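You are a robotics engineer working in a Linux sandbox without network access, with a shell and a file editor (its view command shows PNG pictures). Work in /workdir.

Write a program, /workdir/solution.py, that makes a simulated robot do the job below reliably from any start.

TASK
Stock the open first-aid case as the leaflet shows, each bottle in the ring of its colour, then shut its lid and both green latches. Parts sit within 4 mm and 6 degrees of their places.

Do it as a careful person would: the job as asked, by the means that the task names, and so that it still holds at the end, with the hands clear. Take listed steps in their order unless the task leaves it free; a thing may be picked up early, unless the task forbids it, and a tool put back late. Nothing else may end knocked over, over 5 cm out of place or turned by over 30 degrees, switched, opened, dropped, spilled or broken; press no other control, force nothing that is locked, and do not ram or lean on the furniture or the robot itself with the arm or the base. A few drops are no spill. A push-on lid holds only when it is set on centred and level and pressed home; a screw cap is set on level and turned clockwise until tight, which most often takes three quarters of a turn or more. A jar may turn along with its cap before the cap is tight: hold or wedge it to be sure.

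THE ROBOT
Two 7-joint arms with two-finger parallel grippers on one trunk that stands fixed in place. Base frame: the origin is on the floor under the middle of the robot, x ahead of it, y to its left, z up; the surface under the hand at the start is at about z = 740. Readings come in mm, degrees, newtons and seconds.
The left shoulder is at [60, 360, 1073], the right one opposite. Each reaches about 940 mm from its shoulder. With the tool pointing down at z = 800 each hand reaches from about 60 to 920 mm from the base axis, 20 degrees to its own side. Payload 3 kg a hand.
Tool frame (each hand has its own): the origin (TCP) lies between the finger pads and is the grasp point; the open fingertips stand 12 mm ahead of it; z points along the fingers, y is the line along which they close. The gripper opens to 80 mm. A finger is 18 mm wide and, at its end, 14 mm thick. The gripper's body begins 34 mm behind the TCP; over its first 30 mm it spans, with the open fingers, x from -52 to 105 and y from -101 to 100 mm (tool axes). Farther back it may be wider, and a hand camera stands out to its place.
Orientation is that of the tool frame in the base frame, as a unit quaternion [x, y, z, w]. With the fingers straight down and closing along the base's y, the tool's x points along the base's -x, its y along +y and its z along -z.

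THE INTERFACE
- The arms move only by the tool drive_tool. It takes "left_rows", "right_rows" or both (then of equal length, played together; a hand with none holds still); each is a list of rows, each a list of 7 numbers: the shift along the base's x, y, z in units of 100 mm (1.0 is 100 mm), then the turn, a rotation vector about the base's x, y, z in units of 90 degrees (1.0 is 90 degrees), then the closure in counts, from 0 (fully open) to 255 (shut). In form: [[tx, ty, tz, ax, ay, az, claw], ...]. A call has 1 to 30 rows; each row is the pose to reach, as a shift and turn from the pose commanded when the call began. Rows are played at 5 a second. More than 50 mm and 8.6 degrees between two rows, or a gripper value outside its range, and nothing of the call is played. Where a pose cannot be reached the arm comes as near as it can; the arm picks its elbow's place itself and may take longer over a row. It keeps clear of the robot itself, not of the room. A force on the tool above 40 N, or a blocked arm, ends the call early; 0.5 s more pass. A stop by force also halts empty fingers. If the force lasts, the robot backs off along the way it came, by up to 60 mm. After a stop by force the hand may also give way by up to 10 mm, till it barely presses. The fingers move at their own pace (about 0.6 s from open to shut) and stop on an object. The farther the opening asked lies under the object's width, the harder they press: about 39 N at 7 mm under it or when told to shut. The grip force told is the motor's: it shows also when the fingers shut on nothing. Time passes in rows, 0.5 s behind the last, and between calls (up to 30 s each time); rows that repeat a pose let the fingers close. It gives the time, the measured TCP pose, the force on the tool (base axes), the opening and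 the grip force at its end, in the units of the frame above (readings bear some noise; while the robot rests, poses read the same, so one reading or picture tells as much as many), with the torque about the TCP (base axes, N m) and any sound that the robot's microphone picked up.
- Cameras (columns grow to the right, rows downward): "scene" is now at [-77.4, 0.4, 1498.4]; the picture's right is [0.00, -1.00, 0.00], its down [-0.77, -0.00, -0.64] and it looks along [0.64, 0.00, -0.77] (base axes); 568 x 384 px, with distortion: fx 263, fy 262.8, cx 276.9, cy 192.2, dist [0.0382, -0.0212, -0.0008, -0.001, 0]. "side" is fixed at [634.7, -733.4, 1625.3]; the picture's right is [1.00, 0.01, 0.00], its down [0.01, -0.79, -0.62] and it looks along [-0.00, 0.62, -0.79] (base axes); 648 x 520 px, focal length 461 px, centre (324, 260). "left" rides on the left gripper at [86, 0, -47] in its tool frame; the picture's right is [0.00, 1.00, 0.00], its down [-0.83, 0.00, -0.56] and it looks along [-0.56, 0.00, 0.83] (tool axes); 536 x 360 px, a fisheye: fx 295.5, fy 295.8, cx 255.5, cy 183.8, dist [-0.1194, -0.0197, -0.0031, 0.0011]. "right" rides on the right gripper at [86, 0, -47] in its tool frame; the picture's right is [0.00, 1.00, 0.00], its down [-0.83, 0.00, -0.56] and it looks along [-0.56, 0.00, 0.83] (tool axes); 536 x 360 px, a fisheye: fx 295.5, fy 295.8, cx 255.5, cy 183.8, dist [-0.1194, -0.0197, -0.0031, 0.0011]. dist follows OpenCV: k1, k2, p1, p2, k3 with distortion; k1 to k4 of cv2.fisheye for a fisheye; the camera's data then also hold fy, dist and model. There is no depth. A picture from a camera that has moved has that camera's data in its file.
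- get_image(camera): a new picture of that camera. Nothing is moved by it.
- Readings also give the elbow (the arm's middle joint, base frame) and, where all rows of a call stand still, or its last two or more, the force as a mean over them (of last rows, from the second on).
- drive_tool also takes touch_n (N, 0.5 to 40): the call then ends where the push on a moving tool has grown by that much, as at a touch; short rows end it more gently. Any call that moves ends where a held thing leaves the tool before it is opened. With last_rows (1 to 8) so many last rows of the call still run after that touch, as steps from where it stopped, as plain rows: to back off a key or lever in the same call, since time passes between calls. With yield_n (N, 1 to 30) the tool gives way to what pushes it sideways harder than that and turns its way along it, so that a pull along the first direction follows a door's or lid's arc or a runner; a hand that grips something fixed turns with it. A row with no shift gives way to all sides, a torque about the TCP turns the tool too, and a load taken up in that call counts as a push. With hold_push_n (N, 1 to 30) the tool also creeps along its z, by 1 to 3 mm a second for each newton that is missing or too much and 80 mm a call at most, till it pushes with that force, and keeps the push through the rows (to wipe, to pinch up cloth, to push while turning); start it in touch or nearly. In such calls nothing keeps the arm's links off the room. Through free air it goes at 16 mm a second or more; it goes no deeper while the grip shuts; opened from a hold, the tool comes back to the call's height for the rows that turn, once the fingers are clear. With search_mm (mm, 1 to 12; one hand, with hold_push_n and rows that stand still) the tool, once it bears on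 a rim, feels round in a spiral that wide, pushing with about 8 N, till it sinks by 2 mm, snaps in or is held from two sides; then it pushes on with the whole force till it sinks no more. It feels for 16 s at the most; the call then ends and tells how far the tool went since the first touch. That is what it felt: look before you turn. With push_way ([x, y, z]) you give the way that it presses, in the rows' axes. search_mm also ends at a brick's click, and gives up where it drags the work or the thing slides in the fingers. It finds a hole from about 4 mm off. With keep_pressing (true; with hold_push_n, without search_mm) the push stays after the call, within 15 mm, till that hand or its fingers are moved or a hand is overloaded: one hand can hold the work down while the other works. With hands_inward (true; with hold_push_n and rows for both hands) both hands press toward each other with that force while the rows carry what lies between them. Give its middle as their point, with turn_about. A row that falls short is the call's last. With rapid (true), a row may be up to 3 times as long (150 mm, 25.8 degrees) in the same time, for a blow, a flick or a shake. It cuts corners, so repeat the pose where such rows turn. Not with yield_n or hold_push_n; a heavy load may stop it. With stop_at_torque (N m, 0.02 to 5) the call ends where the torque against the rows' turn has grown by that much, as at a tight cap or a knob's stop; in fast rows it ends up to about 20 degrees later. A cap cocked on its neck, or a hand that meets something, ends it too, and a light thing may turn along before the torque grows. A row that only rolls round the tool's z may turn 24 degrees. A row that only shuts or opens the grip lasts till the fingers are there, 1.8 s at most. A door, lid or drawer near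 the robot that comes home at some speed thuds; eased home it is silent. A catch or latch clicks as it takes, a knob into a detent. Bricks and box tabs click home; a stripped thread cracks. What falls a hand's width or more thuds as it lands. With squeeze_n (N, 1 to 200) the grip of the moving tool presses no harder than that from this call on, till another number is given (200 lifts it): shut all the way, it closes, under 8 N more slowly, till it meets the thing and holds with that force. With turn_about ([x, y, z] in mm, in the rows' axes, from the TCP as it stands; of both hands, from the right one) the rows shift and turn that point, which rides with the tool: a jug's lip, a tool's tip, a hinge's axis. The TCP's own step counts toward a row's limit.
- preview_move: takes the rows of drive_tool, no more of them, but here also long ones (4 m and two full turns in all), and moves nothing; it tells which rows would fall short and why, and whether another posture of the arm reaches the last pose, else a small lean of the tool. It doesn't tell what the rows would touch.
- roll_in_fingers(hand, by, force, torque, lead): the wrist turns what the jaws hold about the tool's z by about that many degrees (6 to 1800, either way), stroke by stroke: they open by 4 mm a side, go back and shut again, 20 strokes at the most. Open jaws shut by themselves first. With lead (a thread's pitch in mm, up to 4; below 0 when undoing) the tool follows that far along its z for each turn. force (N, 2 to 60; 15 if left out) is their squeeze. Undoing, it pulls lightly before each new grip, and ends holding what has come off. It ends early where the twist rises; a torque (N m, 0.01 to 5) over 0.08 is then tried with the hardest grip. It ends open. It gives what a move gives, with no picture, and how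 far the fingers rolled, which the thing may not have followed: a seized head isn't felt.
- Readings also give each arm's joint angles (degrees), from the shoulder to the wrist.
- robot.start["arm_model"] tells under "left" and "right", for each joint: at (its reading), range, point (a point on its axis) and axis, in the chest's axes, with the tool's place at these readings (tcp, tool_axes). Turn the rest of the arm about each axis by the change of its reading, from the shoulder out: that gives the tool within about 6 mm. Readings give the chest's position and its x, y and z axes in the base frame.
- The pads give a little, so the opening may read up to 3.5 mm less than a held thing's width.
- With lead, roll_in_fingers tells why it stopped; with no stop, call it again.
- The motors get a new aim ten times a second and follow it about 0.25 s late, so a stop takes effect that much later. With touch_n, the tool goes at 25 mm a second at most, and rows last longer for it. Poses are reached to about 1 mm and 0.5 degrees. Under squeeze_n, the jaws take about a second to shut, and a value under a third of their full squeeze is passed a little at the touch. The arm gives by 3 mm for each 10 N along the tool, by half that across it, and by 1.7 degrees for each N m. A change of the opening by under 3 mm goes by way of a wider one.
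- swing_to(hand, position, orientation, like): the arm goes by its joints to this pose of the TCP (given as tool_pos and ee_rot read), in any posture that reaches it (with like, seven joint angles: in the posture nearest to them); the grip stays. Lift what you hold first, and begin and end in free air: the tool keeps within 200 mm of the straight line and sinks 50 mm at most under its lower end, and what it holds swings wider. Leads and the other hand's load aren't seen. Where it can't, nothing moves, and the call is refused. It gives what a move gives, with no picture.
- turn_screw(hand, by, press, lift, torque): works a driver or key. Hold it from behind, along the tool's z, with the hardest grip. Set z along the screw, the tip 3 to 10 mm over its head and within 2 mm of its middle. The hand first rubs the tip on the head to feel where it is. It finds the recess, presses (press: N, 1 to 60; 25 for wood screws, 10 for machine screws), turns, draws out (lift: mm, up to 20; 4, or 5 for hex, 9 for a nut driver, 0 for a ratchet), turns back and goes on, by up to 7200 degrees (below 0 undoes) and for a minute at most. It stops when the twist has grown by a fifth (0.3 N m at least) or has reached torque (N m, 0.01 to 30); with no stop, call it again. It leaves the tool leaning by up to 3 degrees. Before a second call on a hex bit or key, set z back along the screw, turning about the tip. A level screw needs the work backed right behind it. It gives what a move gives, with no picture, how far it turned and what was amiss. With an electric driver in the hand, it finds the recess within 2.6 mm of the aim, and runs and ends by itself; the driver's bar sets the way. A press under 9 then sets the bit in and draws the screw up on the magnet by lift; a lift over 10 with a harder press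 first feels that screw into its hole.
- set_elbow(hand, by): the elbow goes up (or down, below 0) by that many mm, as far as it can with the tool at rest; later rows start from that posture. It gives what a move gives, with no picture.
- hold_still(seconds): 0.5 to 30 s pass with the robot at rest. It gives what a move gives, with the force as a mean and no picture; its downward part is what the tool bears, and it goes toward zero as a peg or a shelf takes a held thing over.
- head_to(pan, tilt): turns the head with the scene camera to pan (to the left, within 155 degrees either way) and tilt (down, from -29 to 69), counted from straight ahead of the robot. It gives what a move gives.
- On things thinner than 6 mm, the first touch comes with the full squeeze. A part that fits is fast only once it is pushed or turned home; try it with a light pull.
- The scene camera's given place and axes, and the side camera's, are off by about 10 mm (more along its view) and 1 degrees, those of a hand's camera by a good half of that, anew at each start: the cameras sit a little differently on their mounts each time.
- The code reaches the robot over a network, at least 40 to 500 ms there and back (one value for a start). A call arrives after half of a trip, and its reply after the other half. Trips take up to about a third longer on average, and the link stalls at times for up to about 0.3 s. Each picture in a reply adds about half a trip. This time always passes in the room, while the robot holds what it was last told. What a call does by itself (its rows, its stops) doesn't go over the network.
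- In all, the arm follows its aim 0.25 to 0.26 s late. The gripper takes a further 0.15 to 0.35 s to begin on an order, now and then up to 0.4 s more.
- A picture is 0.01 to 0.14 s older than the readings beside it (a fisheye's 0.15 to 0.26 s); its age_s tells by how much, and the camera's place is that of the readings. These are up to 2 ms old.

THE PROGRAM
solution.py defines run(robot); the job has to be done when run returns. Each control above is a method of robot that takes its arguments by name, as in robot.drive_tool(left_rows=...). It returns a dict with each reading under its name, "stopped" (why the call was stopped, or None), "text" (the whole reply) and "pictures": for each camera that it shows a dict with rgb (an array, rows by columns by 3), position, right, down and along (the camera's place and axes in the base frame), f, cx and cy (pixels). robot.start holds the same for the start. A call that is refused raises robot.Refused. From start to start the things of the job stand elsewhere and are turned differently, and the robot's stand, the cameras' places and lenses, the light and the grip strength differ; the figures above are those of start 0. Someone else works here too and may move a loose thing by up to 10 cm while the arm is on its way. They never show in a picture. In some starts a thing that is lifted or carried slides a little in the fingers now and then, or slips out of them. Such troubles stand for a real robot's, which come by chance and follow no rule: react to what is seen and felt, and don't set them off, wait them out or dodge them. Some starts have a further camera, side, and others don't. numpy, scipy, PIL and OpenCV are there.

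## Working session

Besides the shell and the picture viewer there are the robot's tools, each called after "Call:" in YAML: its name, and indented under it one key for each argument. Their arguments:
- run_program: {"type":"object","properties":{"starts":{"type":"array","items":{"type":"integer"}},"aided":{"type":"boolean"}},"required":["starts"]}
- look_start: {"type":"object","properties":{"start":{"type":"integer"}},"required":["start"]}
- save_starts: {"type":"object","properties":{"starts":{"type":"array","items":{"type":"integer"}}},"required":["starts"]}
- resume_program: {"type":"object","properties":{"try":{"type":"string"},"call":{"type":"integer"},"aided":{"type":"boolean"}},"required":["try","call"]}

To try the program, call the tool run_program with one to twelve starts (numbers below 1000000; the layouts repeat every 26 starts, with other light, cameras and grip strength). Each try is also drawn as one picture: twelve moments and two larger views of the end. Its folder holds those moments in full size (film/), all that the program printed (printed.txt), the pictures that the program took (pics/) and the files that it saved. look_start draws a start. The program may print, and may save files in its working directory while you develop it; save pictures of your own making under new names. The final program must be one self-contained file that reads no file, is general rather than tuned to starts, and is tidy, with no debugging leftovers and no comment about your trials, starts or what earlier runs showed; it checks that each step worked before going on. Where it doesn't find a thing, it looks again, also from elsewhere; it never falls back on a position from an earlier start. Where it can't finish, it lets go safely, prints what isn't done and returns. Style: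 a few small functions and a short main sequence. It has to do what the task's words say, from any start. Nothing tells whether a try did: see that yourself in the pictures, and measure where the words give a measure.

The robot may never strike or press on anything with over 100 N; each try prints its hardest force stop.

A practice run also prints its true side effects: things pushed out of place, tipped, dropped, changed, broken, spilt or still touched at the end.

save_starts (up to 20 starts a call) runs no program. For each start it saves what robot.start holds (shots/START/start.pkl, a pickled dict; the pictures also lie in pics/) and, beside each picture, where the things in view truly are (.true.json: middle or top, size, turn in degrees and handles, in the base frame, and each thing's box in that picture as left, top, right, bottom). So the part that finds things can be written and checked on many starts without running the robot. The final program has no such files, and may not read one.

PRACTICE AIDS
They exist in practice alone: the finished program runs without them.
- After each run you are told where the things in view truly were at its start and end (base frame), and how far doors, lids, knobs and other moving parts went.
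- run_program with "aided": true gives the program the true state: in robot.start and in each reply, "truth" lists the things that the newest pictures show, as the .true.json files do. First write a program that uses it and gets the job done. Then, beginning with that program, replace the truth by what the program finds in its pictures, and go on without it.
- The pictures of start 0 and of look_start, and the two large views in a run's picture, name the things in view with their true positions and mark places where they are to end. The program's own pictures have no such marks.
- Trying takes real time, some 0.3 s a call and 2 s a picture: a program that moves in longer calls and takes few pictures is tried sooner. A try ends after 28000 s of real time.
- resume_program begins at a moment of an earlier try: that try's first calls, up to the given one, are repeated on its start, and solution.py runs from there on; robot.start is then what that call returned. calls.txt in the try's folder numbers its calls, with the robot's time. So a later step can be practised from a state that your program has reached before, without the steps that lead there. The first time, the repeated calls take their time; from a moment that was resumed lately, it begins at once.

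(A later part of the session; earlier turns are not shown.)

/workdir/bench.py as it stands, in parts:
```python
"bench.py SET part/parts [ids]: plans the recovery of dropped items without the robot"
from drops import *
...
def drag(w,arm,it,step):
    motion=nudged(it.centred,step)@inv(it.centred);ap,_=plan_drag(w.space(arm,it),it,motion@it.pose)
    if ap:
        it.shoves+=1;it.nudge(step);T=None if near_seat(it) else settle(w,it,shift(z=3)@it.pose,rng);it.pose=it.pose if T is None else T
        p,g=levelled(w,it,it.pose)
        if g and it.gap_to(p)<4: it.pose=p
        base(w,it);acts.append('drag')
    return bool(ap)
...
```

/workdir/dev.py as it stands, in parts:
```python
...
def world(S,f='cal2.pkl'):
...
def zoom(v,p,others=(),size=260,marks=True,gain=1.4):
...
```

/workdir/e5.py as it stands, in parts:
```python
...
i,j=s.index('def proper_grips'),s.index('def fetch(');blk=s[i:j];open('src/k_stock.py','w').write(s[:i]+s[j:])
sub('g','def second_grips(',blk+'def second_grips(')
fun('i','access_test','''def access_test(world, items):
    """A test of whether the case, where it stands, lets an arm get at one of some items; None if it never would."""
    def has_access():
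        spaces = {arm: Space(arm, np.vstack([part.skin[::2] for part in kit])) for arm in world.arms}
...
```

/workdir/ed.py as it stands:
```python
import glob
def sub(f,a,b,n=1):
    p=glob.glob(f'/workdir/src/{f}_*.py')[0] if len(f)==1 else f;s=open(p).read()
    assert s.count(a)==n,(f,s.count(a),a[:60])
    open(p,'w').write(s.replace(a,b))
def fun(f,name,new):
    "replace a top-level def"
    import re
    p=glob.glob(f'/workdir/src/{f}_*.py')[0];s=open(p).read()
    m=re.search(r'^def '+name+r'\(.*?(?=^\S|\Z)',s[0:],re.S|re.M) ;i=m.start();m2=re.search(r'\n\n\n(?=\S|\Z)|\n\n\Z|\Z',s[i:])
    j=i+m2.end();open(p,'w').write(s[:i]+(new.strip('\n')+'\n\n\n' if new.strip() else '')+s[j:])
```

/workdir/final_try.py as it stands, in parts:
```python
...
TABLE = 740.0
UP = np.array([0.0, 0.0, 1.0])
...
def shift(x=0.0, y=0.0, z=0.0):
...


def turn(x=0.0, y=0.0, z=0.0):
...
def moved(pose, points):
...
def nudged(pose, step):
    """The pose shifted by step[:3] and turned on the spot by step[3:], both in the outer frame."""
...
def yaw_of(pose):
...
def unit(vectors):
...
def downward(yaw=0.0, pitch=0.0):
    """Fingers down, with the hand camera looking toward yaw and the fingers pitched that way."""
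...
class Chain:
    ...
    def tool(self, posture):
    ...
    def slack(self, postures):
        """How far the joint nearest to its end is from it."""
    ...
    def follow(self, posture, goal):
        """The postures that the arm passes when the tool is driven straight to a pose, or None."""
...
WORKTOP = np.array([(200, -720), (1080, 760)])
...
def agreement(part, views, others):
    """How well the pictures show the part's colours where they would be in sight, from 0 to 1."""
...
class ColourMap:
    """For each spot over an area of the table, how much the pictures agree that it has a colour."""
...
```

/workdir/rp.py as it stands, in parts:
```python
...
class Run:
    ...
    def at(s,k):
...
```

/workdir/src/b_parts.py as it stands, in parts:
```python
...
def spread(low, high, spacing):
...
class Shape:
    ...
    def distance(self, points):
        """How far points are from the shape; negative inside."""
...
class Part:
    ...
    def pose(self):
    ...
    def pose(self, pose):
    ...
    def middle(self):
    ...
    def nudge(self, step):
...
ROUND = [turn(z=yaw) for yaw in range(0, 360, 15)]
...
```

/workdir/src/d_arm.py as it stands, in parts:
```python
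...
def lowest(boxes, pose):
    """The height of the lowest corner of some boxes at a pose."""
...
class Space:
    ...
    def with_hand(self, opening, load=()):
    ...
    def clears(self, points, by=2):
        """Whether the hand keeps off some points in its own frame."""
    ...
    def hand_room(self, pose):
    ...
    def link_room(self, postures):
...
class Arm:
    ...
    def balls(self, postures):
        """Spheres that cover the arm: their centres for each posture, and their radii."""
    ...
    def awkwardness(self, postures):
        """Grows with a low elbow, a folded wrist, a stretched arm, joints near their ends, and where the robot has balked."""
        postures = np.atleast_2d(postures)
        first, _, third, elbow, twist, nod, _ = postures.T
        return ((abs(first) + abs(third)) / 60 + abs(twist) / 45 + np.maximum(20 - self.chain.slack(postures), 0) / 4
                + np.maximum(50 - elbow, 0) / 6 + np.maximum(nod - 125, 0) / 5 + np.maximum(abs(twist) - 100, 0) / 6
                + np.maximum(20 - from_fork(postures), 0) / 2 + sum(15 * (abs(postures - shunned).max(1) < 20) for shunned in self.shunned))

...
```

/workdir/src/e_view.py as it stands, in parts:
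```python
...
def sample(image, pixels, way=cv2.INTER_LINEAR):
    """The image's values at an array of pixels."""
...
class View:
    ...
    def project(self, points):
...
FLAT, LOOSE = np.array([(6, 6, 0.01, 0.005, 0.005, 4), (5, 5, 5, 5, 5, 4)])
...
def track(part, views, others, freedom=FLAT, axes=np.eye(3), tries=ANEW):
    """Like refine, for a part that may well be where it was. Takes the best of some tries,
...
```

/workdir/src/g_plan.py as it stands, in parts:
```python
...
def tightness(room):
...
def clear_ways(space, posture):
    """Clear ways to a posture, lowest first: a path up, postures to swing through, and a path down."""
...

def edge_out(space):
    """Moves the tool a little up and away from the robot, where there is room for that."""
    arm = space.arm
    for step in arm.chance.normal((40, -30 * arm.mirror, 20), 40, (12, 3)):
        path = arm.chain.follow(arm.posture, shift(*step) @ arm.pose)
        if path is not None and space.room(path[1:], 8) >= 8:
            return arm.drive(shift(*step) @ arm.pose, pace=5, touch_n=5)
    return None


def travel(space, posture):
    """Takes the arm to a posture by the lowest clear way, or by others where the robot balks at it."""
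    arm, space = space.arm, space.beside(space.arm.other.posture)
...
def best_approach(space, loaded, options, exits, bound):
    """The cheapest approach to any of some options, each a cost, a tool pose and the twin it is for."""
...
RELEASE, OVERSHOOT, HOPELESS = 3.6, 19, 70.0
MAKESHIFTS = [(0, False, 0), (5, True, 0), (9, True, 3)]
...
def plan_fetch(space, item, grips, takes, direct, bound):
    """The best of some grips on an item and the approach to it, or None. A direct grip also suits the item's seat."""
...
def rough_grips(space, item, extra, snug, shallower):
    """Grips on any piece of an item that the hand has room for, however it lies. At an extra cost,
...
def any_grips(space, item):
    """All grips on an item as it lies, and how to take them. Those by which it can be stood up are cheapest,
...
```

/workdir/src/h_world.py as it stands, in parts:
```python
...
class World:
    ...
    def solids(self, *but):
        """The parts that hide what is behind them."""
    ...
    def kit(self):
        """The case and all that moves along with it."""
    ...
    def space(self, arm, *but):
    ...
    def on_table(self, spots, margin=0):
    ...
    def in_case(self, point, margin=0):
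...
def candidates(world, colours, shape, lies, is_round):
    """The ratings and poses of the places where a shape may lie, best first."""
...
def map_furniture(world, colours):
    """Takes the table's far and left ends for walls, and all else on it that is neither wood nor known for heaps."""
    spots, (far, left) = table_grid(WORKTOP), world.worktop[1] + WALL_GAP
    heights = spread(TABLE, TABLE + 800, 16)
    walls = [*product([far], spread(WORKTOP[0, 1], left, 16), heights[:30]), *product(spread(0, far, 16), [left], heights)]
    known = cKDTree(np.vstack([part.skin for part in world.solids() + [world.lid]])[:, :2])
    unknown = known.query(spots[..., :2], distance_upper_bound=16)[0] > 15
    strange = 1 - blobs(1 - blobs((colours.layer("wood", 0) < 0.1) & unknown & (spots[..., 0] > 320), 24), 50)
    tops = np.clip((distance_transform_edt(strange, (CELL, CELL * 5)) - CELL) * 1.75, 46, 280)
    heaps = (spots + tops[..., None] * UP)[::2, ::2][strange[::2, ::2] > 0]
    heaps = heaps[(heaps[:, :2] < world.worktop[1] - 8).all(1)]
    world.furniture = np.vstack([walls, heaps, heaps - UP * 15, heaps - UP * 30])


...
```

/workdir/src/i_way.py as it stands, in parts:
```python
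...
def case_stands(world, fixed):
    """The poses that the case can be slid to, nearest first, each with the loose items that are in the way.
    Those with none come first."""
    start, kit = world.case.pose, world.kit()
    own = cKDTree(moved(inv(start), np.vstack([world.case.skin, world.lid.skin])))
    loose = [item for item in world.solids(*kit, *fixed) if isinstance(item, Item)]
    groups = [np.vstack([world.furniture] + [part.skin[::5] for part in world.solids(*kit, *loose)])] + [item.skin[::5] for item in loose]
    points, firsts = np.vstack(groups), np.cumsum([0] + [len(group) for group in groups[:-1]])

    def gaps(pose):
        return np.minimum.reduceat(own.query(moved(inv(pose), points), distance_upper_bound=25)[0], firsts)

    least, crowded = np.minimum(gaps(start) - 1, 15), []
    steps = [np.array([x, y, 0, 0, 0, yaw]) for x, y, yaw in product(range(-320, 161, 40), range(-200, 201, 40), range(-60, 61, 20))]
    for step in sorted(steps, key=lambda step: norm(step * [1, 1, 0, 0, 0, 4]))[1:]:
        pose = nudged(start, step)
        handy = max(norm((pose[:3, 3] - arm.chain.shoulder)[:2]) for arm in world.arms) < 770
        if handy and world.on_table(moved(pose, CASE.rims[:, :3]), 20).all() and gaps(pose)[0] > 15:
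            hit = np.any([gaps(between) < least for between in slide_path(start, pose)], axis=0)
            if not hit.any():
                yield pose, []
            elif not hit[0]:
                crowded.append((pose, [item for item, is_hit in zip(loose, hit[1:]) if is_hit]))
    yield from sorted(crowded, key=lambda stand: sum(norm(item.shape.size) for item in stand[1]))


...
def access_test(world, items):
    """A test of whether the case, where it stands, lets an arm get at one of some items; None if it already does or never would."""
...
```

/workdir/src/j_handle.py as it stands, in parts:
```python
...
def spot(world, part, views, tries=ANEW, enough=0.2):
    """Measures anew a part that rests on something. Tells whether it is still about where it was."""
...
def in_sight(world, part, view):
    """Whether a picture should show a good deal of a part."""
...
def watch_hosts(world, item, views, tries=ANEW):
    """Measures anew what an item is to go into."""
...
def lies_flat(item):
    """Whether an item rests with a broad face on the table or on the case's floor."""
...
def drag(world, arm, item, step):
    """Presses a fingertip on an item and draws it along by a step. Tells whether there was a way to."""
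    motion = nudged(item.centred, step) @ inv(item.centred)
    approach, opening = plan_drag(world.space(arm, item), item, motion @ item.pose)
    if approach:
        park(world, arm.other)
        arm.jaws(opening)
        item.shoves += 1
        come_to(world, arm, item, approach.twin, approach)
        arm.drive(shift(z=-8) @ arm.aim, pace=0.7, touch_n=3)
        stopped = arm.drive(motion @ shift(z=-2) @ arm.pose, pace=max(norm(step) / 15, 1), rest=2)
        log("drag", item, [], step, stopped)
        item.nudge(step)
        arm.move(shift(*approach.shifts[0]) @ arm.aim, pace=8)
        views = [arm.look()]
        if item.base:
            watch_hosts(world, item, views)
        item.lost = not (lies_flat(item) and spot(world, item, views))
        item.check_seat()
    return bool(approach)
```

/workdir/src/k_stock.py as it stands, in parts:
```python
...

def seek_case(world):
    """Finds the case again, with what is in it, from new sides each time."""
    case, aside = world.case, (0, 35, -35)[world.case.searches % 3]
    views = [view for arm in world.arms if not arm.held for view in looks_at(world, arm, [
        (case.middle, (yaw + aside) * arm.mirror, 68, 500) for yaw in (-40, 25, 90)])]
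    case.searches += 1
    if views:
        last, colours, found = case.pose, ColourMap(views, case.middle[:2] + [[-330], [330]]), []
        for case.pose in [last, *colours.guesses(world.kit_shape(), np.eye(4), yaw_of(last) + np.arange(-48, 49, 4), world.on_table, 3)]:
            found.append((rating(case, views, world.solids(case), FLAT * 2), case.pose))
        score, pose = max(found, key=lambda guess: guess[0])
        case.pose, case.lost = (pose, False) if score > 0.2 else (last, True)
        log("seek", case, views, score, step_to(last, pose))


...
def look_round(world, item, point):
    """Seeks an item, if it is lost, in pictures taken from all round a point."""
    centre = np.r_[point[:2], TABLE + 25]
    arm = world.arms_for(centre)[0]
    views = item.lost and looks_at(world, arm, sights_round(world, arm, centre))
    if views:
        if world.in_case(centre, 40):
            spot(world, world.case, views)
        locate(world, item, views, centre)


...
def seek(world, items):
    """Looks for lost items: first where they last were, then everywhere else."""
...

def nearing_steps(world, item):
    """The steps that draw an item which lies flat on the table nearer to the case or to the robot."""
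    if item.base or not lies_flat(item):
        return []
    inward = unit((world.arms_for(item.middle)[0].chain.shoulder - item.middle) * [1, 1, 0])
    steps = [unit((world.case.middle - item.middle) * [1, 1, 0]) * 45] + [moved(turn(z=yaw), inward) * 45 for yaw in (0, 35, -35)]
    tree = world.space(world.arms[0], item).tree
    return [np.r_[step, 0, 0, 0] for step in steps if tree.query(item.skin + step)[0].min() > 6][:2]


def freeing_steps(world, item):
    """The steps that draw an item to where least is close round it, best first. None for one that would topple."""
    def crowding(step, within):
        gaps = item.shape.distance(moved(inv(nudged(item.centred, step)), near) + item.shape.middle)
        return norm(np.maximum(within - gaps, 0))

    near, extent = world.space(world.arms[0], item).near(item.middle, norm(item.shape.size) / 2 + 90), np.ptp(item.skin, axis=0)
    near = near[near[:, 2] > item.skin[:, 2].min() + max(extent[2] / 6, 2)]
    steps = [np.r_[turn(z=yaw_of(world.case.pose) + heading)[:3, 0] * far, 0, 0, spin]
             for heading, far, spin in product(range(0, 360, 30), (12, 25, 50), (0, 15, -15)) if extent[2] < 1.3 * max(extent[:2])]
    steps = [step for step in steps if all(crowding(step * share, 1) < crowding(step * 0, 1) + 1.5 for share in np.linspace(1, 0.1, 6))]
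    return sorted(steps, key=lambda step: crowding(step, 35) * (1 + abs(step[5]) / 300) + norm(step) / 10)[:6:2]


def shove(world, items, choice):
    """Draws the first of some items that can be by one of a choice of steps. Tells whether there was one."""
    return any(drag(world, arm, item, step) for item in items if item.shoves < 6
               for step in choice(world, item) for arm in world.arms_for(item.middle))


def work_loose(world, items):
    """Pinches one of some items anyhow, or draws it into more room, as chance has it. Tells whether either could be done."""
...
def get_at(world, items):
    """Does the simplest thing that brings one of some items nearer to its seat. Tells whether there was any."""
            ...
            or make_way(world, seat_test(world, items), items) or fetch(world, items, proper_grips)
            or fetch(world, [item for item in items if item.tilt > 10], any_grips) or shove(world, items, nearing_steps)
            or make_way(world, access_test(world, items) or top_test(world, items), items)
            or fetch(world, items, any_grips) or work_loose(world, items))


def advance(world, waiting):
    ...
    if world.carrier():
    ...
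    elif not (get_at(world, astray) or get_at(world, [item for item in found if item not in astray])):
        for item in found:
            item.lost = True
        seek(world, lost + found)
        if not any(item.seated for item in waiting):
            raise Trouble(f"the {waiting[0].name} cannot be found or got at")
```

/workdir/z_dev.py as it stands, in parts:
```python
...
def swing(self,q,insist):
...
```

View /workdir/runs/039_start41/film.png

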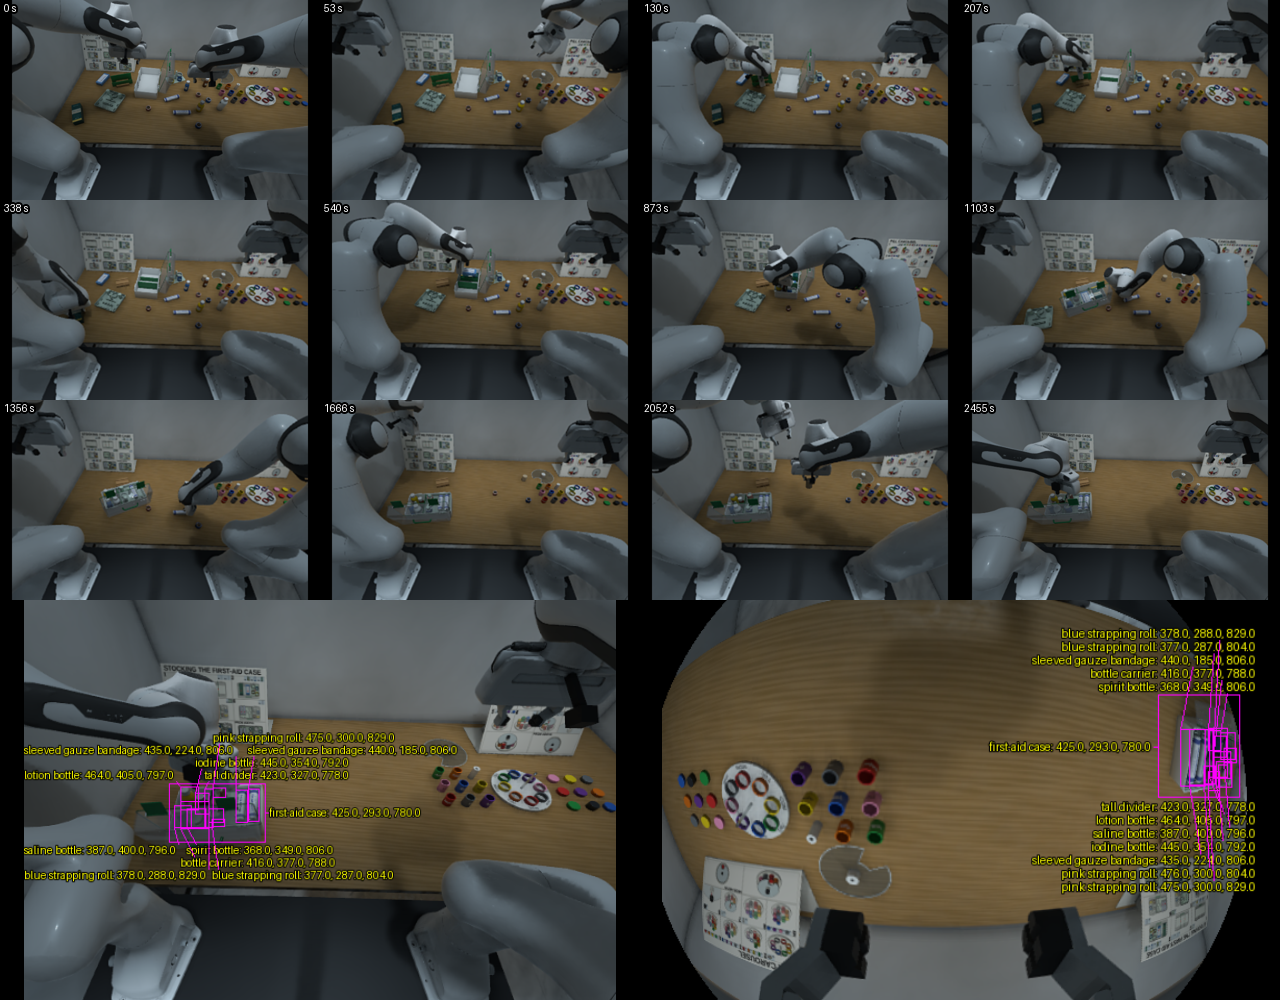

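View /workdir/runs/039_start26/film.png

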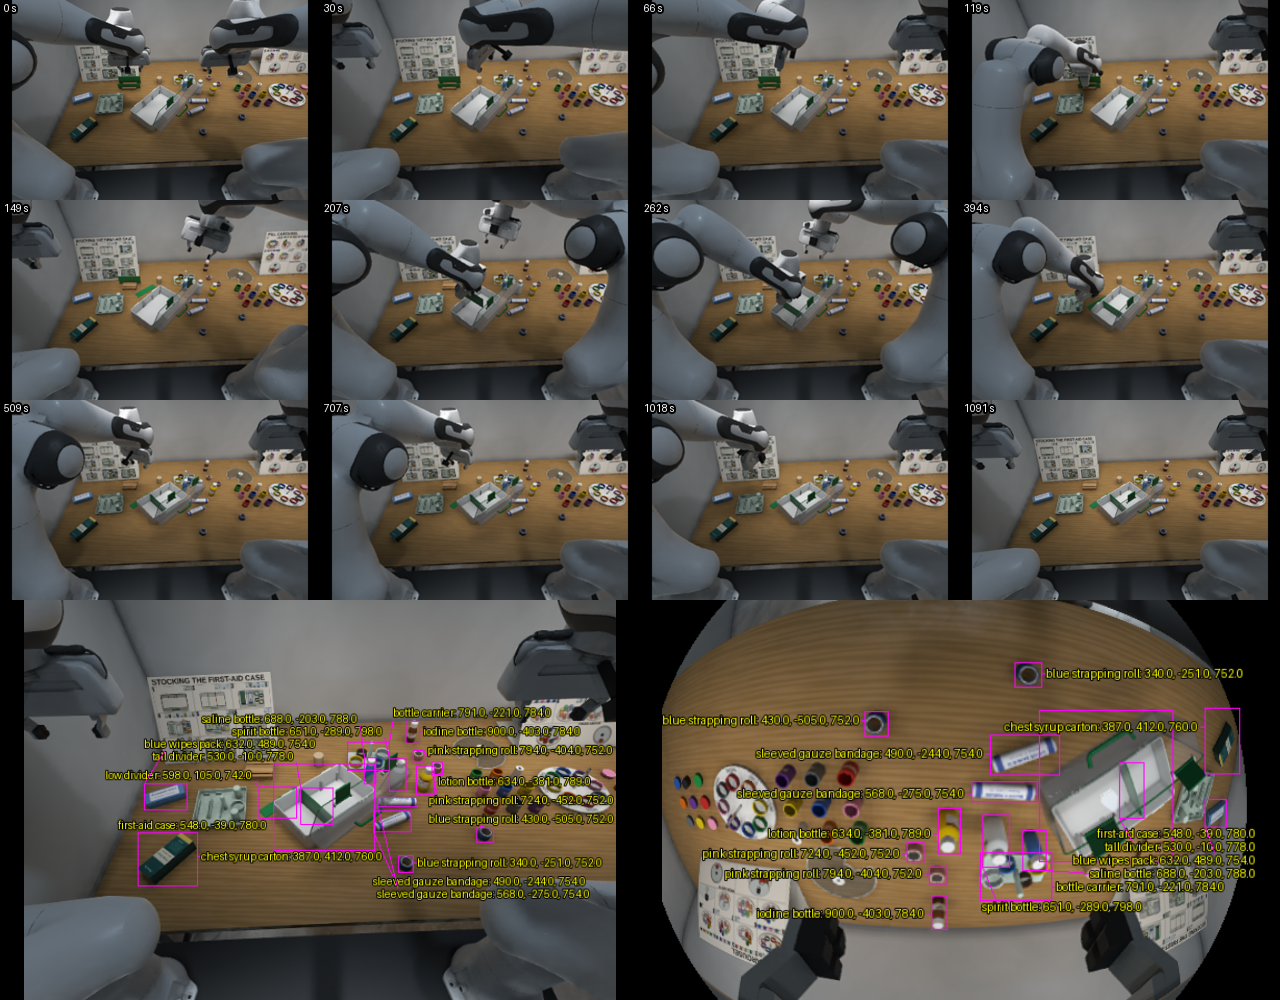

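```bash
cd /workdir && cat > t26.py <<'E'
from rp import *
import dev;dev.log=lambda *a:None
R=Run('039_start26')
for k in (7,31,35,38,41,43,47):
    w,it,_=R.at(k)
    for a in w.arms: a.posture=a.parked
    out=[]
    for a in w.arms:
        for but in ([],w.kit()):
            sp=w.space(a,it,*but);g,t=any_grips(sp,it);p=plan_fetch(sp,it,g,t,False,HOPELESS);out.append((len(g),round(g[0].cost) if g else None,p and round(p[1].cost)))
    print(k,it.middle.round(),moved(inv(w.case.pose),it.middle).round(),round(yaw_of(inv(w.case.pose)@it.pose)),w.case.pose[:2,3].round(),round(yaw_of(w.case.pose)),out,access_test(w,[it]) is not None)
E
python t26.py; grep -E "case" runs/039_start26/log.txt | awk '$1+0>255 && $1+0<530' | cut -c1-120 | head
```

```text
7 [694.  70. 741.] [ -90. -174.    1.] 169 [511.   2.] 138 [(1, 26, 44), (32, 15, 24), (2, 26, 43), (42, 15, 23)] True
31 [667.  59. 741.] [ -78. -147.    1.] 169 [511.   2.] 138 [(0, None, None), (40, 11, 19), (0, None, None), (40, 11, 18)] True
35 [630.  77. 741.] [ -38. -135.    1.] 170 [511.   2.] 138 [(0, None, None), (40, 11, 19), (0, None, None), (40, 11, 19)] True
38 [606. 117. 741.] [   6. -149.    1.] 170 [511.   2.] 138 [(0, None, None), (85, 11, 18), (0, None, None), (90, 11, 19)] True
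41 [565. 140. 741.] [  53. -138.    1.] 170 [511.   2.] 138 [(0, None, None), (68, 11, 19), (0, None, None), (70, 12, 19)] True
43 [598. 105. 741.] [   5. -134.    1.] -7 [511.   2.] 138 [(0, None, None), (90, 11, 19), (0, None, None), (92, 11, 19)] True
47 [598. 105. 741.] [   5. -135.    1.] -7 [511.   2.] 138 [(0, None, None), (90, 11, 19), (0, None, None), (92, 11, 18)] True
450s #45 TROUBLE case the low divider is not where it was
526s #48 TROUBLE case the low divider cannot be found or got at
```

```bash
cd /workdir && cat > e.py <<'E'
from ed import *
fun('k','nearing_steps','')
fun('k','freeing_steps','''
def freeing_steps(world, item):
    """The steps that draw an item to where it is in reach and least hemmed in, best first. None for one that would topple."""
    def gaps(step):
        return item.shape.distance(moved(inv(nudged(item.centred, step)), near) + item.shape.middle)

    def cost(step):
        reach = min(norm((item.middle + step[:3] - arm.chain.shoulder)[:2]) for arm in world.arms)
        return norm(np.maximum(1 - gaps(step) / wanted, 0)) + norm(step * [1, 1, 0, 0, 0, 4]) / 60 + max(abs(reach - 520) - 150, 0) / 10

    def is_free(step):
        overlaps = [norm(np.maximum(1 - gaps(step * share), 0)) for share in spread(0, 1, 6 / norm(step))]
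        return max(overlaps) < overlaps[0] + 1.5 and world.on_table(item.middle + step[:3], 50)

    near, extent = world.space(world.arms[0], item).near(item.middle, 320 - 180 * bool(item.base)), np.ptp(item.skin, axis=0)
    near = near[near[:, 2] > item.skin[:, 2].min() + np.clip(extent[2] / 6, 2, 5)]
    wanted = np.where(near[:, 2] > item.skin[:, 2].max() + 35, 110, 35)
    steps = [np.r_[turn(z=yaw_of(world.case.pose) + heading)[:3, 0] * far, 0, 0, spin]
             for heading, far, spin in product(range(0, 360, 30), (12, 25, 50, 90, 130), (0, 15, -15))]
    return islice(filter(is_free, sorted(steps, key=cost)), 0, 16, 3) if extent[2] < 1.3 * max(extent[:2]) else []
''')
sub('k','''or shove(world, items, nearing_steps)
''','''
            or shove(world, [item for item in items if lies_flat(item) and item.shoves < 3], freeing_steps)
''')
sub('k','''any_grips) \n''','''any_grips)\n''')
sub('k','''        for item in found:
            item.lost = True
        seek(world, lost + found)''','''        seek_case(world)
        for item in found:
            item.lost = True
        seek(world, lost + found)''')
sub('k','''        if world.in_case(centre, 40):
            spot(world, world.case, views)
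''','''        if any(in_sight(world, world.case, view) for view in views) and not spot(world, world.case, views):
            seek_case(world)
''')
fun('j','plan_drag','''
def plan_drag(space, item, step):
    """The approach by which a fingertip can press on an item and follow it through a step, and the opening for that."""
    skin, slopes = item.skin, item.shape.normals @ item.pose[2, :3]
    tops = skin[slopes > slopes.max() * (0.98 if item.round else 0.7)]
    spots = [tops[near].mean(0) for near in cKDTree(tops).query_ball_point(tops[::len(tops) // 24 + 1], 12)]
    motions = [nudged(item.centred, step * share) @ inv(item.centred) for share in spread(0, 1, 10 / (norm(step) + 1))]
    for points, opening, pitch in [([item.middle], 0, 0), (spots, 0, 0), (spots, 80, 0), (spots, 0, 20), (spots, 0, 40)]:
        hand, options = space.with_hand(opening), []
        for point, twin in product(points, ROUND):
            pose = shift(*point) @ twin @ downward(0, pitch) @ shift(0, opening * 0.58, -12)
            top = skin[norm((skin - point)[:, :2], axis=1) < 16, 2].max()
            pose = shift(z=top + 3 - lowest(hand.fingers, pose)) @ pose
            if all(hand.hand_room(motion @ pose) > 3.5 for motion in motions) and hand.clears(moved(inv(pose), skin)):
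                room = min(hand.hand_room(pose), hand.hand_room(motions[-1] @ pose))
                options.append((tightness(room) + norm(point - item.middle) / 15, pose, inv(item.pose) @ pose))
        approach = best_approach(hand, hand, options, lambda _: [(0, [UP * 60]), (1, [UP * 25])], HOPELESS)
        path = space.arm.chain.follow(approach.postures[-1], motions[-1] @ item.pose @ approach.twin) if approach else None
        if path is not None and hand.link_room(path).min() > 0:
            return approach, opening
    return None, 0
''')
sub('j','''plan_drag(world.space(arm, item), item, motion @ item.pose)''','''plan_drag(world.space(arm, item), item, step)''')
sub('j','''pace=max(norm(step) / 15, 1), rest=2)''','''pace=np.clip(norm(step) / 15, 1, 4), rest=2, touch_n=16)''')
sub('j','''        if item.base:
            watch_hosts(world, item, views)
        item.lost = not (lies_flat(item) and spot(world, item, views))
''','''        item.lost = True
        watch_hosts(world, item, views)
        item.lost = not (lies_flat(item) and spot(world, item, views))
''')
sub('bench.py','plan_drag(w.space(arm,it),it,motion@it.pose)','plan_drag(w.space(arm,it),it,step)')
sub('d','''                + np.maximum(50 - elbow, 0) / 6 + np.maximum(nod - 125, 0) / 5 + np.maximum(abs(twist) - 100, 0) / 6
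''','''                + np.maximum(50 - elbow, 0) / 6 + np.maximum(elbow - 145, 0) / 2
                + np.maximum(nod - 125, 0) / 5 + np.maximum(abs(twist) - 100, 0) / 6
''')
sub('d','a folded wrist, a stretched arm,','a folded wrist, a stretched or folded arm,')
sub('i','''        handy = max(norm((pose[:3, 3] - arm.chain.shoulder)[:2]) for arm in world.arms) < 770''','''        handy = all(420 < norm((pose[:3, 3] - arm.chain.shoulder)[:2]) < 770 for arm in world.arms)''')
fun('g','edge_out','''
def edge_out(space):
    """Moves the arm to the roomiest and easiest of many postures nearby that it gets to without losing room."""
    arm = space.arm
    postures = arm.posture + arm.chance.normal(0, 8, (400, 7))
    least = min(space.room(arm.posture[None], -99) - 0.5, 8)
    costs = arm.awkwardness(postures) - np.array([space.room(posture[None], least) for posture in postures])
    for posture in postures[np.argsort(costs)[:80]]:
        if arm.chain.slack(posture) > 2 and space.room(np.linspace(arm.posture, posture, 16), least) >= least:
            return arm.swing(posture, insist=False)
    return None
''')
E
python e.py && cat > t26.py <<'E'
from rp import *
import dev;dev.log=lambda *a:None
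R=Run('039_start26')
for k in (27,47):
    w,_,_=R.at(k);it=w.items[0]
    for a in w.arms: a.posture=a.parked
    t=time.time()
    for s in freeing_steps(w,it):
        ok=[bool(plan_drag(w.space(a,it),it,s)[0]) for a in w.arms];P=it.pose;it.nudge(s);sp=w.space(w.arms[0],it);g,tk=any_grips(sp,it);p=plan_fetch(sp,it,g,tk,False,HOPELESS);it.pose=P
        print(k,s[[0,1,5]].round(),ok,len(g),p and round(p[1].cost),round(time.time()-t))
R=Run('039_start41');w,_,_=R.at(385);a=w.arms[0]
def sw(q,insist): print('swing',(q-a.posture).round(),a.chain.tool(q)[:3,3].round());a.posture=q;a.pose=a.chain.tool(q)
a.swing=sw
for _ in range(2):
    sp=w.space(a);print(sp.room(a.posture[None],-99),len(list(islice(clear_ways(sp,a.parked),1))));edge_out(sp)
E
python t26.py
```

```text
27 [-15.  48.   0.] [True, True] 40 22 1
27 [-8. 24. 15.] [True, True] 10 37 3
27 [-19.  17.   0.] [True, True] 1 46 5
27 [ 5. 24.  0.] [True, True] 25 24 7
27 [ 2. 12.  0.] [True, True] 22 24 8
27 [ -8.  24. -15.] [True, True] 21 28 9
47 [48. 15.  0.] [True, True] 0 None 4
47 [33. 37. 15.] [True, True] 10 40 10
47 [ 86.  28. -15.] [True, False] 32 22 16
47 [ 49. -10.   0.] [True, True] 0 None 20
47 [24.  8.  0.] [True, True] 0 None 23
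47 [ 49. -10. -15.] [True, True] 0 None 26
-8.103886264459902 0
swing [  9. -17.   4.  -7.  20. -10.  -3.] [397. 172. 972.]
25.0 1
swing [ 8. 13. -7. -8. 14.  6.  1.] [ 404.  125. 1052.]
```

```bash
cd /workdir && cat > e.py <<'E'
from ed import *
sub('k','''    return islice(filter(is_free, sorted(steps, key=cost)), 0, 16, 3) if extent[2] < 1.3 * max(extent[:2]) else []
''','''    steps = islice(filter(is_free, sorted(steps, key=cost)), 0, 22, 3) if extent[2] < 1.3 * max(extent[:2]) else []
    return sorted(steps, key=lambda step: -grips_after(space, item, step))
''')
sub('k','''    near, extent = world.space(world.arms[0], item).near(item.middle, 320 - 180 * bool(item.base)), np.ptp(item.skin, axis=0)
''','''    space, extent = world.space(world.arms[0], item), np.ptp(item.skin, axis=0)
    near = space.near(item.middle, 140 if item.base else 320)
''')
sub('k','''def freeing_steps(''','''def grips_after(space, item, step):
    """How many grips, up to twenty, there would be on an item after a step."""
    guess = copy(item)
    guess.nudge(step)
    return len(list(islice(rough_grips(space, guess, *MAKESHIFTS[0]), 20)))


def freeing_steps(''')
sub('h','''    walls = [*product([far], spread(WORKTOP[0, 1], left, 16), heights[:30]), *product(spread(0, far, 16), [left], heights)]
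''','''    walls = [*product([far], spread(WORKTOP[0, 1], left, 16), heights[:30]),
             *[(x, left - 12 * (z > TABLE + 420), z) for x, z in product(spread(0, far, 16), heights)]]
''')
E
python e.py
for d in runs/039_start{27,28,29,31,35,40,43,45,46,48}; do echo "== ${d:14}"; grep -E "TROUBLE|askew| drag |sweep|missed|blocked|refused" $d/log.txt | grep -v "case dropped" | sed 's/TROUBLE case/!/; s/ #[0-9]*//' | cut -c1-75 | tr '\n' '|'; echo; done
```

```text
== 27
631s drag wipes pack [-2.7 -4.2 0.0 0.0 0.0 -1.0] None|816s stopped: stopped (left hand): the arm was blocked (forearm on somethin|828s ! the bottle carrier is not where it was|
== 28
1124s refused right [1.4 35.6 29.5 69.5 -5.4 88.0 27.9] [44.1 46.4 -2.6 35.|1125s refused right [3.1 36.4 29.3 60.6 -5.5 95.8 28.4] [43.0 61.5 -2.3 30.|1127s refused right [7.4 41.3 28.4 44.1 -6.8 106.8 29.2] [43.0 61.5 -2.3 30|1527s sweep pink roll []|1678s sweep pink roll []|1678s ! the pink roll cannot be found or got at|1766s sweep pink roll []|1766s ! the pink roll cannot be found or got at|1858s sweep pink roll []|1858s ! the pink roll cannot be found or got at|1947s sweep pink roll []|1947s ! the pink roll cannot be found or got at|2040s sweep pink roll []|2040s ! the pink roll cannot be found or got at|2130s sweep pink roll []|2130s ! the pink roll cannot be found or got at|
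== 29
1189s ! the blue roll is not where it was|
== 31
812s ! the tray is not where it was|1150s refused right [37.7 13.4 -41.4 153.1 -136.3 -27.0 30.7] [25.5 11.9 -1|1150s refused right [37.7 13.4 -41.4 153.1 -136.3 -27.0 30.7] [25.2 9.7 -19|1150s refused right [37.7 13.4 -41.4 153.1 -136.3 -27.0 30.7] [25.0 6.6 -20|1150s refused right [37.7 13.4 -41.4 153.1 -136.3 -27.0 30.7] [25.1 7.8 -19|1158s refused right [67.7 20.4 -63.3 135.3 -110.2 -15.2 36.2] [12.5 2.2 1.9|
== 35
344s ! the grip on the tall divider no longer suits|1167s ! a move was stopped: stopped in row 13 (right hand): the force on th|
== 40

== 43
475s drag bottle carrier [-41.2 -18.2 0.0 0.0 0.0 0.0] None|500s drag bottle carrier [-38.1 23.9 -0.0 0.0 0.0 0.0] None|528s drag bottle carrier [-22.4 -39.0 0.0 0.0 0.0 0.0] None|591s drag bottle carrier [-22.7 -38.9 0.0 0.0 0.0 0.0] None|655s drag bottle carrier [-41.0 -18.7 0.0 0.0 0.0 0.0] None|723s drag bottle carrier [-40.9 -18.7 0.0 0.0 0.0 0.0] None|1390s ! the gauze bandage is not where it was|
== 45

== 46
646s drag wipes pack [-2.6 1.2 0.0 -0.0 -0.0 6.7] None|669s drag wipes pack [-1.5 1.8 0.0 -0.0 -0.0 5.7] None|693s drag wipes pack [-0.3 1.6 0.0 -0.0 -0.0 5.3] None|716s drag wipes pack [0.1 0.0 0.0 -0.0 -0.0 4.6] None|740s drag wipes pack [-0.1 0.9 0.0 -0.0 -0.0 4.6] None|1312s refused left [62.5 12.5 -23.5 108.1 37.2 77.1 -61.0] [134.2 16.7 -53.|1437s sweep tray ['tray']|
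== 48
583s ! the grip on the iodine bottle no longer suits|1037s ! a move was stopped: stopped in row 2 (left hand): the held thing le|
```

```bash
cd /workdir && awk '$1+0>636 && $1+0<860' runs/039_start27/log.txt | grep -v -E " spot | load " | sed 's/; the commanded pose[^w]*//' | cut -c1-170; echo; awk '$1+0>1445 && $1+0<2200' runs/039_start28/log.txt | grep -E "drop|seek|plan|TROUBLE" | cut -c1-110 | head -24
```

```text
662s #83 grip bottle carrier 13.50 [0.4 0.6 -0.9 0.2 -0.1 -0.2] 1003
694s stopped: stopped in row 10 (right hand): the force on the tool changed by as much as was askedw lies on the row's line, as far along as the tool got w=13.5 at [466.3
700s #88 met bottle carrier [85.6 -1.3 75.0] [0.5 0.6 2.4] [-1.6 0.7 0.0] [1.8 3.2 2.4]
716s stopped: stopped in row 4 (right hand): the force on the tool changed by as much as was askedw lies on the row's line, as far along as the tool got w=13.5 at [465.8,
717s #91 down bottle carrier 72 -1 [-0.1 0.7 0.0 0.0 0.0 0.0] 0.96 1.74
730s #93 insp bottle carrier 0.54 0.69 [1.0 0.4 -0.0 -0.0 -0.0 -0.4] [1.1 0.4] 0.74 err[-0.2 0.2 0.1]
730s #94 plan iodine bottle right direct 15.23 [0.0 0.0 80.0]
756s #97 grip iodine bottle 24.70 [0.4 -0.8 0.6 -0.0 0.1 -0.2] 157
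792s stopped: stopped in row 15 (right hand): the force on the tool changed by as much as was askedw lies on the row's line, as far along as the tool got w=24.7 at [460.1
798s #103 met iodine bottle [-26.6 -26.1 16.1] [0.0 0.1 -0.0] [-0.0 0.2 -0.1] [0.3 0.2 -0.0]
806s stopped: stopped in row 7 (right hand): the force on the tool changed by as much as was askedw lies on the row's line, as far along as the tool got w=24.7 at [460.6,
816s stopped: stopped (left hand): the arm was blocked (forearm on something outside)w the measured one w=66.1 at [553.4, 377.2, 1309.8]
816s #106 down iodine bottle 18 -1 [0.0 0.0 0.0 0.0 0.0 0.0] 0.42 1.04
828s #109 TROUBLE case the bottle carrier is not where it was

1450s #294 drop pink roll [663.1 -333.8 86.8] [-190.2 383.8 86.5]
1456s #295 TROUBLE case dropped pink roll
1484s #296 seek pink roll True 0.32 [-1.1 -23.2 -12.7] 0.23 False err[2.5 24.4 96.6]
1527s #298 plan beige roll right direct 7.26 [0.0 0.0 42.0]
1634s #315 seek pink roll True 0.30 [8.2 -18.3 -12.7] 90.00 False err[-18.8 -371.9 5.9]
1678s #317 TROUBLE case the pink roll cannot be found or got at
1724s #318 seek pink roll True 0.28 [2.5 -6.1 -12.7] 90.00 False err[-14.2 -384.1 5.9]
1766s #320 TROUBLE case the pink roll cannot be found or got at
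1813s #321 seek pink roll True 0.30 [21.7 -10.7 -12.7] 90.00 False err[-31.8 -381.2 5.9]
1858s #323 TROUBLE case the pink roll cannot be found or got at
1903s #324 seek pink roll True 0.30 [6.7 -18.3 -12.7] 90.00 False err[-17.9 -372.1 5.9]
1947s #326 TROUBLE case the pink roll cannot be found or got at
1993s #327 seek pink roll True 0.31 [9.8 -17.5 -12.7] 90.00 False err[-21.0 -372.9 5.9]
2040s #329 TROUBLE case the pink roll cannot be found or got at
2086s #330 seek pink roll True 0.29 [7.3 -18.5 -12.7] 90.00 False err[-17.6 -372.3 5.9]
2130s #332 TROUBLE case the pink roll cannot be found or got at
2130s #333 plan pink roll right direct 6.05 [0.0 0.0 20.0]
```

```bash
cd /workdir && cat > t26.py <<'E'
from rp import *
import dev;dev.log=lambda *a:None
R=Run('039_start27')
for k in (104,105,106):
    w,it,_=R.at(k);a=w.arms[0];sp=w.space(a);c,r=a.balls(a.posture[None]);d,i=sp.tree.query(c[0,:17]);j=(d-r[:17]).argmin()
    print(k,a.posture.round(),a.pose[:3,3].round(),'ball',j,c[0,j].round(),'gap',(d-r[:17])[j].round(),sp.points[i[j]].round(),'top',(c[0,:,2]+r).max().round())
R=Run('039_start28')
for k in (296,297,315,316,319,322,331,333):
    w,it,V=R.at(k);print(k,it.middle.round(),round(it.tilt),it.lost,[np.round(t['centre']).tolist() for t in R.rec[k]['truth'] if 'pink s' in t['name']],len(V))
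w,it,V=R.at(315);w2,it2,V2=R.at(296)
cv2.imwrite('v1.png',np.vstack([np.hstack([v.rgb[::-1,::-1] for v in VV[:2]]) for VV in (V2,V)])[...,::-1].clip(0,255).astype(np.uint8))
E
python t26.py
```

```text
104 [ -5. -52.   0. 139.   0.  93.  -5.] [ 330.  380. 1229.] ball 11 [ 241.  390. 1436.] gap 105.0 [ 239.  548. 1444.] top 1526.0
105 [ 17. -37. -16. 138. -32.  27.  -8.] [ 553.  377. 1310.] ball 3 [ -51.  473. 1364.] gap 27.0 [   0.  548. 1364.] top 1509.0
106 [ 17. -37. -16. 138. -32.  27.  -8.] [ 553.  377. 1310.] ball 3 [ -51.  473. 1364.] gap 27.0 [   0.  548. 1364.] top 1509.0
296 [ 666. -306.  849.] 0 True [[533.0, 122.0, 804.0], [664.0, -330.0, 752.0]] 4
297 [ 645. -702.  758.] 90 False [[533.0, 122.0, 804.0], [664.0, -330.0, 752.0]] 8
315 [ 645. -702.  758.] 90 True [[534.0, 122.0, 804.0], [664.0, -330.0, 752.0]] 4
316 [ 650. -714.  758.] 90 False [[534.0, 122.0, 804.0], [664.0, -330.0, 752.0]] 8
319 [ 632. -711.  758.] 90 False [[534.0, 122.0, 804.0], [664.0, -330.0, 752.0]] 8
322 [ 646. -702.  758.] 90 False [[534.0, 122.0, 804.0], [664.0, -330.0, 752.0]] 8
331 [ 666. -330.  752.] 0 False [[534.0, 122.0, 804.0], [664.0, -330.0, 752.0]] 8
333 [ 666. -330.  752.] 0 False [[534.0, 122.0, 804.0], [664.0, -330.0, 752.0]] 0
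```

View /workdir/v1.png

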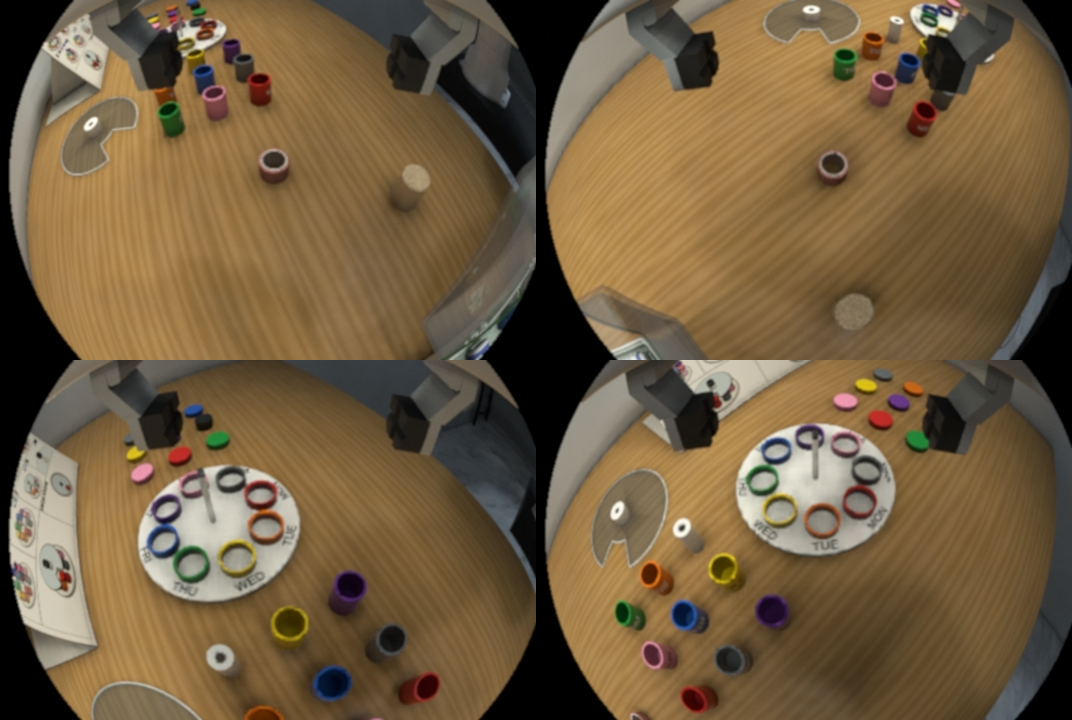

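```bash
cd /workdir && grep -n -B1 -A14 "def agreement" src/*.py | cut -d- -f3- | cut -c1-170; grep -n -A22 "^COLOURS" src/*.py | cut -d- -f3- | cut -c1-170; grep -n -A14 "def like" src/e_view.py | cut -c1-170; cat > t26.py <<'E'
from rp import *
import dev;dev.log=lambda *a:None
R=Run('039_start28')
w,it,V=R.at(296);it.base=None;it.pose=shift(665,-330,740);o=w.solids(it);print(track(it,V,o,FLAT),it.middle,[(round(agreement(it,[v],o),2),round(track(copy(it),[v],o,FLAT),2)) for v in V])
for v in V:
    p=moved(it.pose,it.shape.skin[(it.shape.colours=='pink')&(it.shape.normals@unit(v.eye-it.middle)>.3)&(abs(it.shape.normals[:,2])<.5)]);print(np.median(sample(v.rgb,v.project(p)),0) if len(p) else None,v.arm.white)
col=ColourMap(V,it.middle[:2]+[[-200],[200]],[w.case]);print([(round(s,2),moved(p,it.shape.middle).round()) for s,p in candidates(w,col,it.shape,it.lies,True)[:5]])
cv2.imwrite('v1.png',np.hstack([zoom(v,it,o,200,False,1.2) for v in V])[...,::-1])
E
python t26.py
```

```text
src/f_find.py:33:def agreement(part, views, others):
    """How well the pictures show the part's colours where they would be in sight, from 0 to 1."""
    shape, stride = part.shape, len(part.shape.skin) // 1500 + 1
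    points, normals = moved(part.pose, shape.skin[::stride]), shape.normals[::stride] @ part.pose[:3, :3].T
    expected = shape.colours[::stride, None] == np.array(list(HUES))
    alike, areas = np.zeros(len(HUES)), np.full(len(HUES), 1e-9)
    for view in views:
        facing = (unit(view.eye - points) * normals).sum(1) - 0.2
        seen = facing > 0
        seen[seen] = view.sees(points[seen], [part, *others])
        shown = likeness(view, sample(view.rgb, view.project(points[seen])), norm(view.eye - part.middle) < 250)
        alike += facing[seen] @ (expected[seen] * shown)
        areas += facing[seen] @ expected[seen]
    return np.exp(np.average(np.log(alike / areas + 0.01), weights=np.sqrt(areas)))

0.38594896 [ 665.03 -329.5   752.3 ] [(np.float64(0.4), np.float32(0.44)), (np.float64(0.38), np.float32(0.45)), (np.float64(0.57), np.float32(0.49)), (np.float64(0.59), np.float32(0.43))]
[74.1  45.98 31.06] [187.51 189.44 180.84]
[72.25 45.4  31.03] [187.51 189.44 180.84]
None [187.51 189.44 180.84]
[85.35 54.56 38.67] [187.51 189.44 180.84]
[(np.float64(0.15), array([ 666., -329.,  752.])), (np.float64(0.08), array([ 662., -325.,  758.])), (np.float64(0.06), array([ 663., -328.,  758.])), (np.float64(0.06), array([ 664., -326.,  758.])), (np.float64(0.06), array([ 661., -329.,  758.]))]
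```

View /workdir/v1.png

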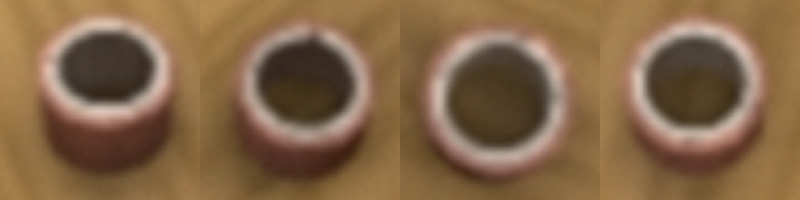

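```bash
cd /workdir && cat rp.py | cut -c1-220; cat > t27.py <<'E'
from rp import *
import dev;dev.log=lambda *a:None
for d in sorted(glob.glob('runs/03[689]_start*'))[int(sys.argv[1])::2]:
    R=Run(d[5:]);t0=float(R.rec[0]['line'].split('s')[0]);R.rec[0]['views']=[m for m in R.D['views'] if m['t']<=t0+.6]
    w,_,V=R.at(0);col=ColourMap(V,WORKTOP,[w.case,w.lid]);out=[]
    for it,n in ((w.items[12],2),(w.items[13],2),(w.items[16],1),(w.items[5],1)):
        c=[]
        for s,p in candidates(w,col,it.shape,it.lies[:1],True):
            if all(norm(p[:3,3]-q[:3,3])>25 for _,q in c) and not w.in_case(p[:3,3]): c.append((s,p))
        out.append(f"{it.name[:4]} {c[n-1][0]:.2f}/{c[n][0] if len(c)>n else 0:.2f}")
    print(d[14:],*out,flush=True)
E
grep -c "s.D=" rp.py
```

```text
from dev import *
class Run:
    def __init__(s,name):
        s.dir=sorted(glob.glob(f'/workdir/runs/*{name}'))[-1];s.d=pickle.load(open(s.dir+'/rec.pkl','rb'));s.rec=s.d['rec']
        s.w=World(types.SimpleNamespace(start=s.d['start']));s.w.furniture=s.d['furniture'];s.w.worktop=s.d['worktop']
        s.parts=[s.w.case,s.w.rack,s.w.lid,*s.w.latches,*s.w.items];s.arms={a.side:a for a in s.w.arms}
    def view(s,m):
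        a=s.arms[m['side']];o=a.other;keep=a.pose,a.width,o.pose,o.width;a.pose,a.width=m['pose'],m['width'];o.pose,o.width=m.get('other',(o.pose,o.width));v=View(m['pic'],a);a.pose,a.width,o.pose,o.width=keep;return v
    def at(s,k):
        r=s.rec[k];w=s.w
        for a,(q,T,wd,m,wh) in zip(w.arms,r['arms']): a.posture,a.pose,a.aim,a.width,a.mount,a.white,a.held=q,T,T,wd,m,wh,None
        for p,T,l in zip(s.parts,r['poses'],r['lost']): p.base,p.offset,p.lost=None,T,l
        for p,b in zip(s.parts,r['bases']):
            if b is not None:
                p.put_on(s.arms[b] if isinstance(b,str) else s.parts[b])
                if isinstance(b,str): s.arms[b].held=p
        w.lid_angle,w.latch_angles=r['lid']
        for it in w.items: it.check_seat()
        return w,s.parts[r['idx']],[s.view(m) for m in r['views']]
    def moves(s,tol=2.5):
        last={}
        for r in s.rec:
            for t in r['truth'] or []:
                if 'roll' in t['name'] or 'gauze' in t['name']: continue
                n=t['name'];c=np.array(t['centre'])
                if n in last and norm(c-last[n])>tol and n.split()[-2] not in r['line'] or n in last and 'case' in n and norm(c-last[n])>tol: print('  ',r['line'][:32],'|',n,c-last[n])
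                last[n]=c
    def foreign(s,run,nums,width=80):
        "views from the pictures of another run of the same start"
        import json
        out=[]
        for n in nums:
            f=glob.glob(f'/workdir/runs/{run}/pics/{n}_*.png')[0];side=f.split('_')[-1][:-4];j=json.load(open(f[:-4]+'.json'));j['rgb']=cv2.imread(f)[...,::-1]
            T=posed(np.transpose([j['right'],j['down'],j['along']]),j['position'])@inv(CAMERA)
            a=s.arms[side];out.append(s.view(dict(pic=j,side=side,pose=T,width=width,other=(a.other.chain.tool(a.other.parked),80))))
        return out
0
```

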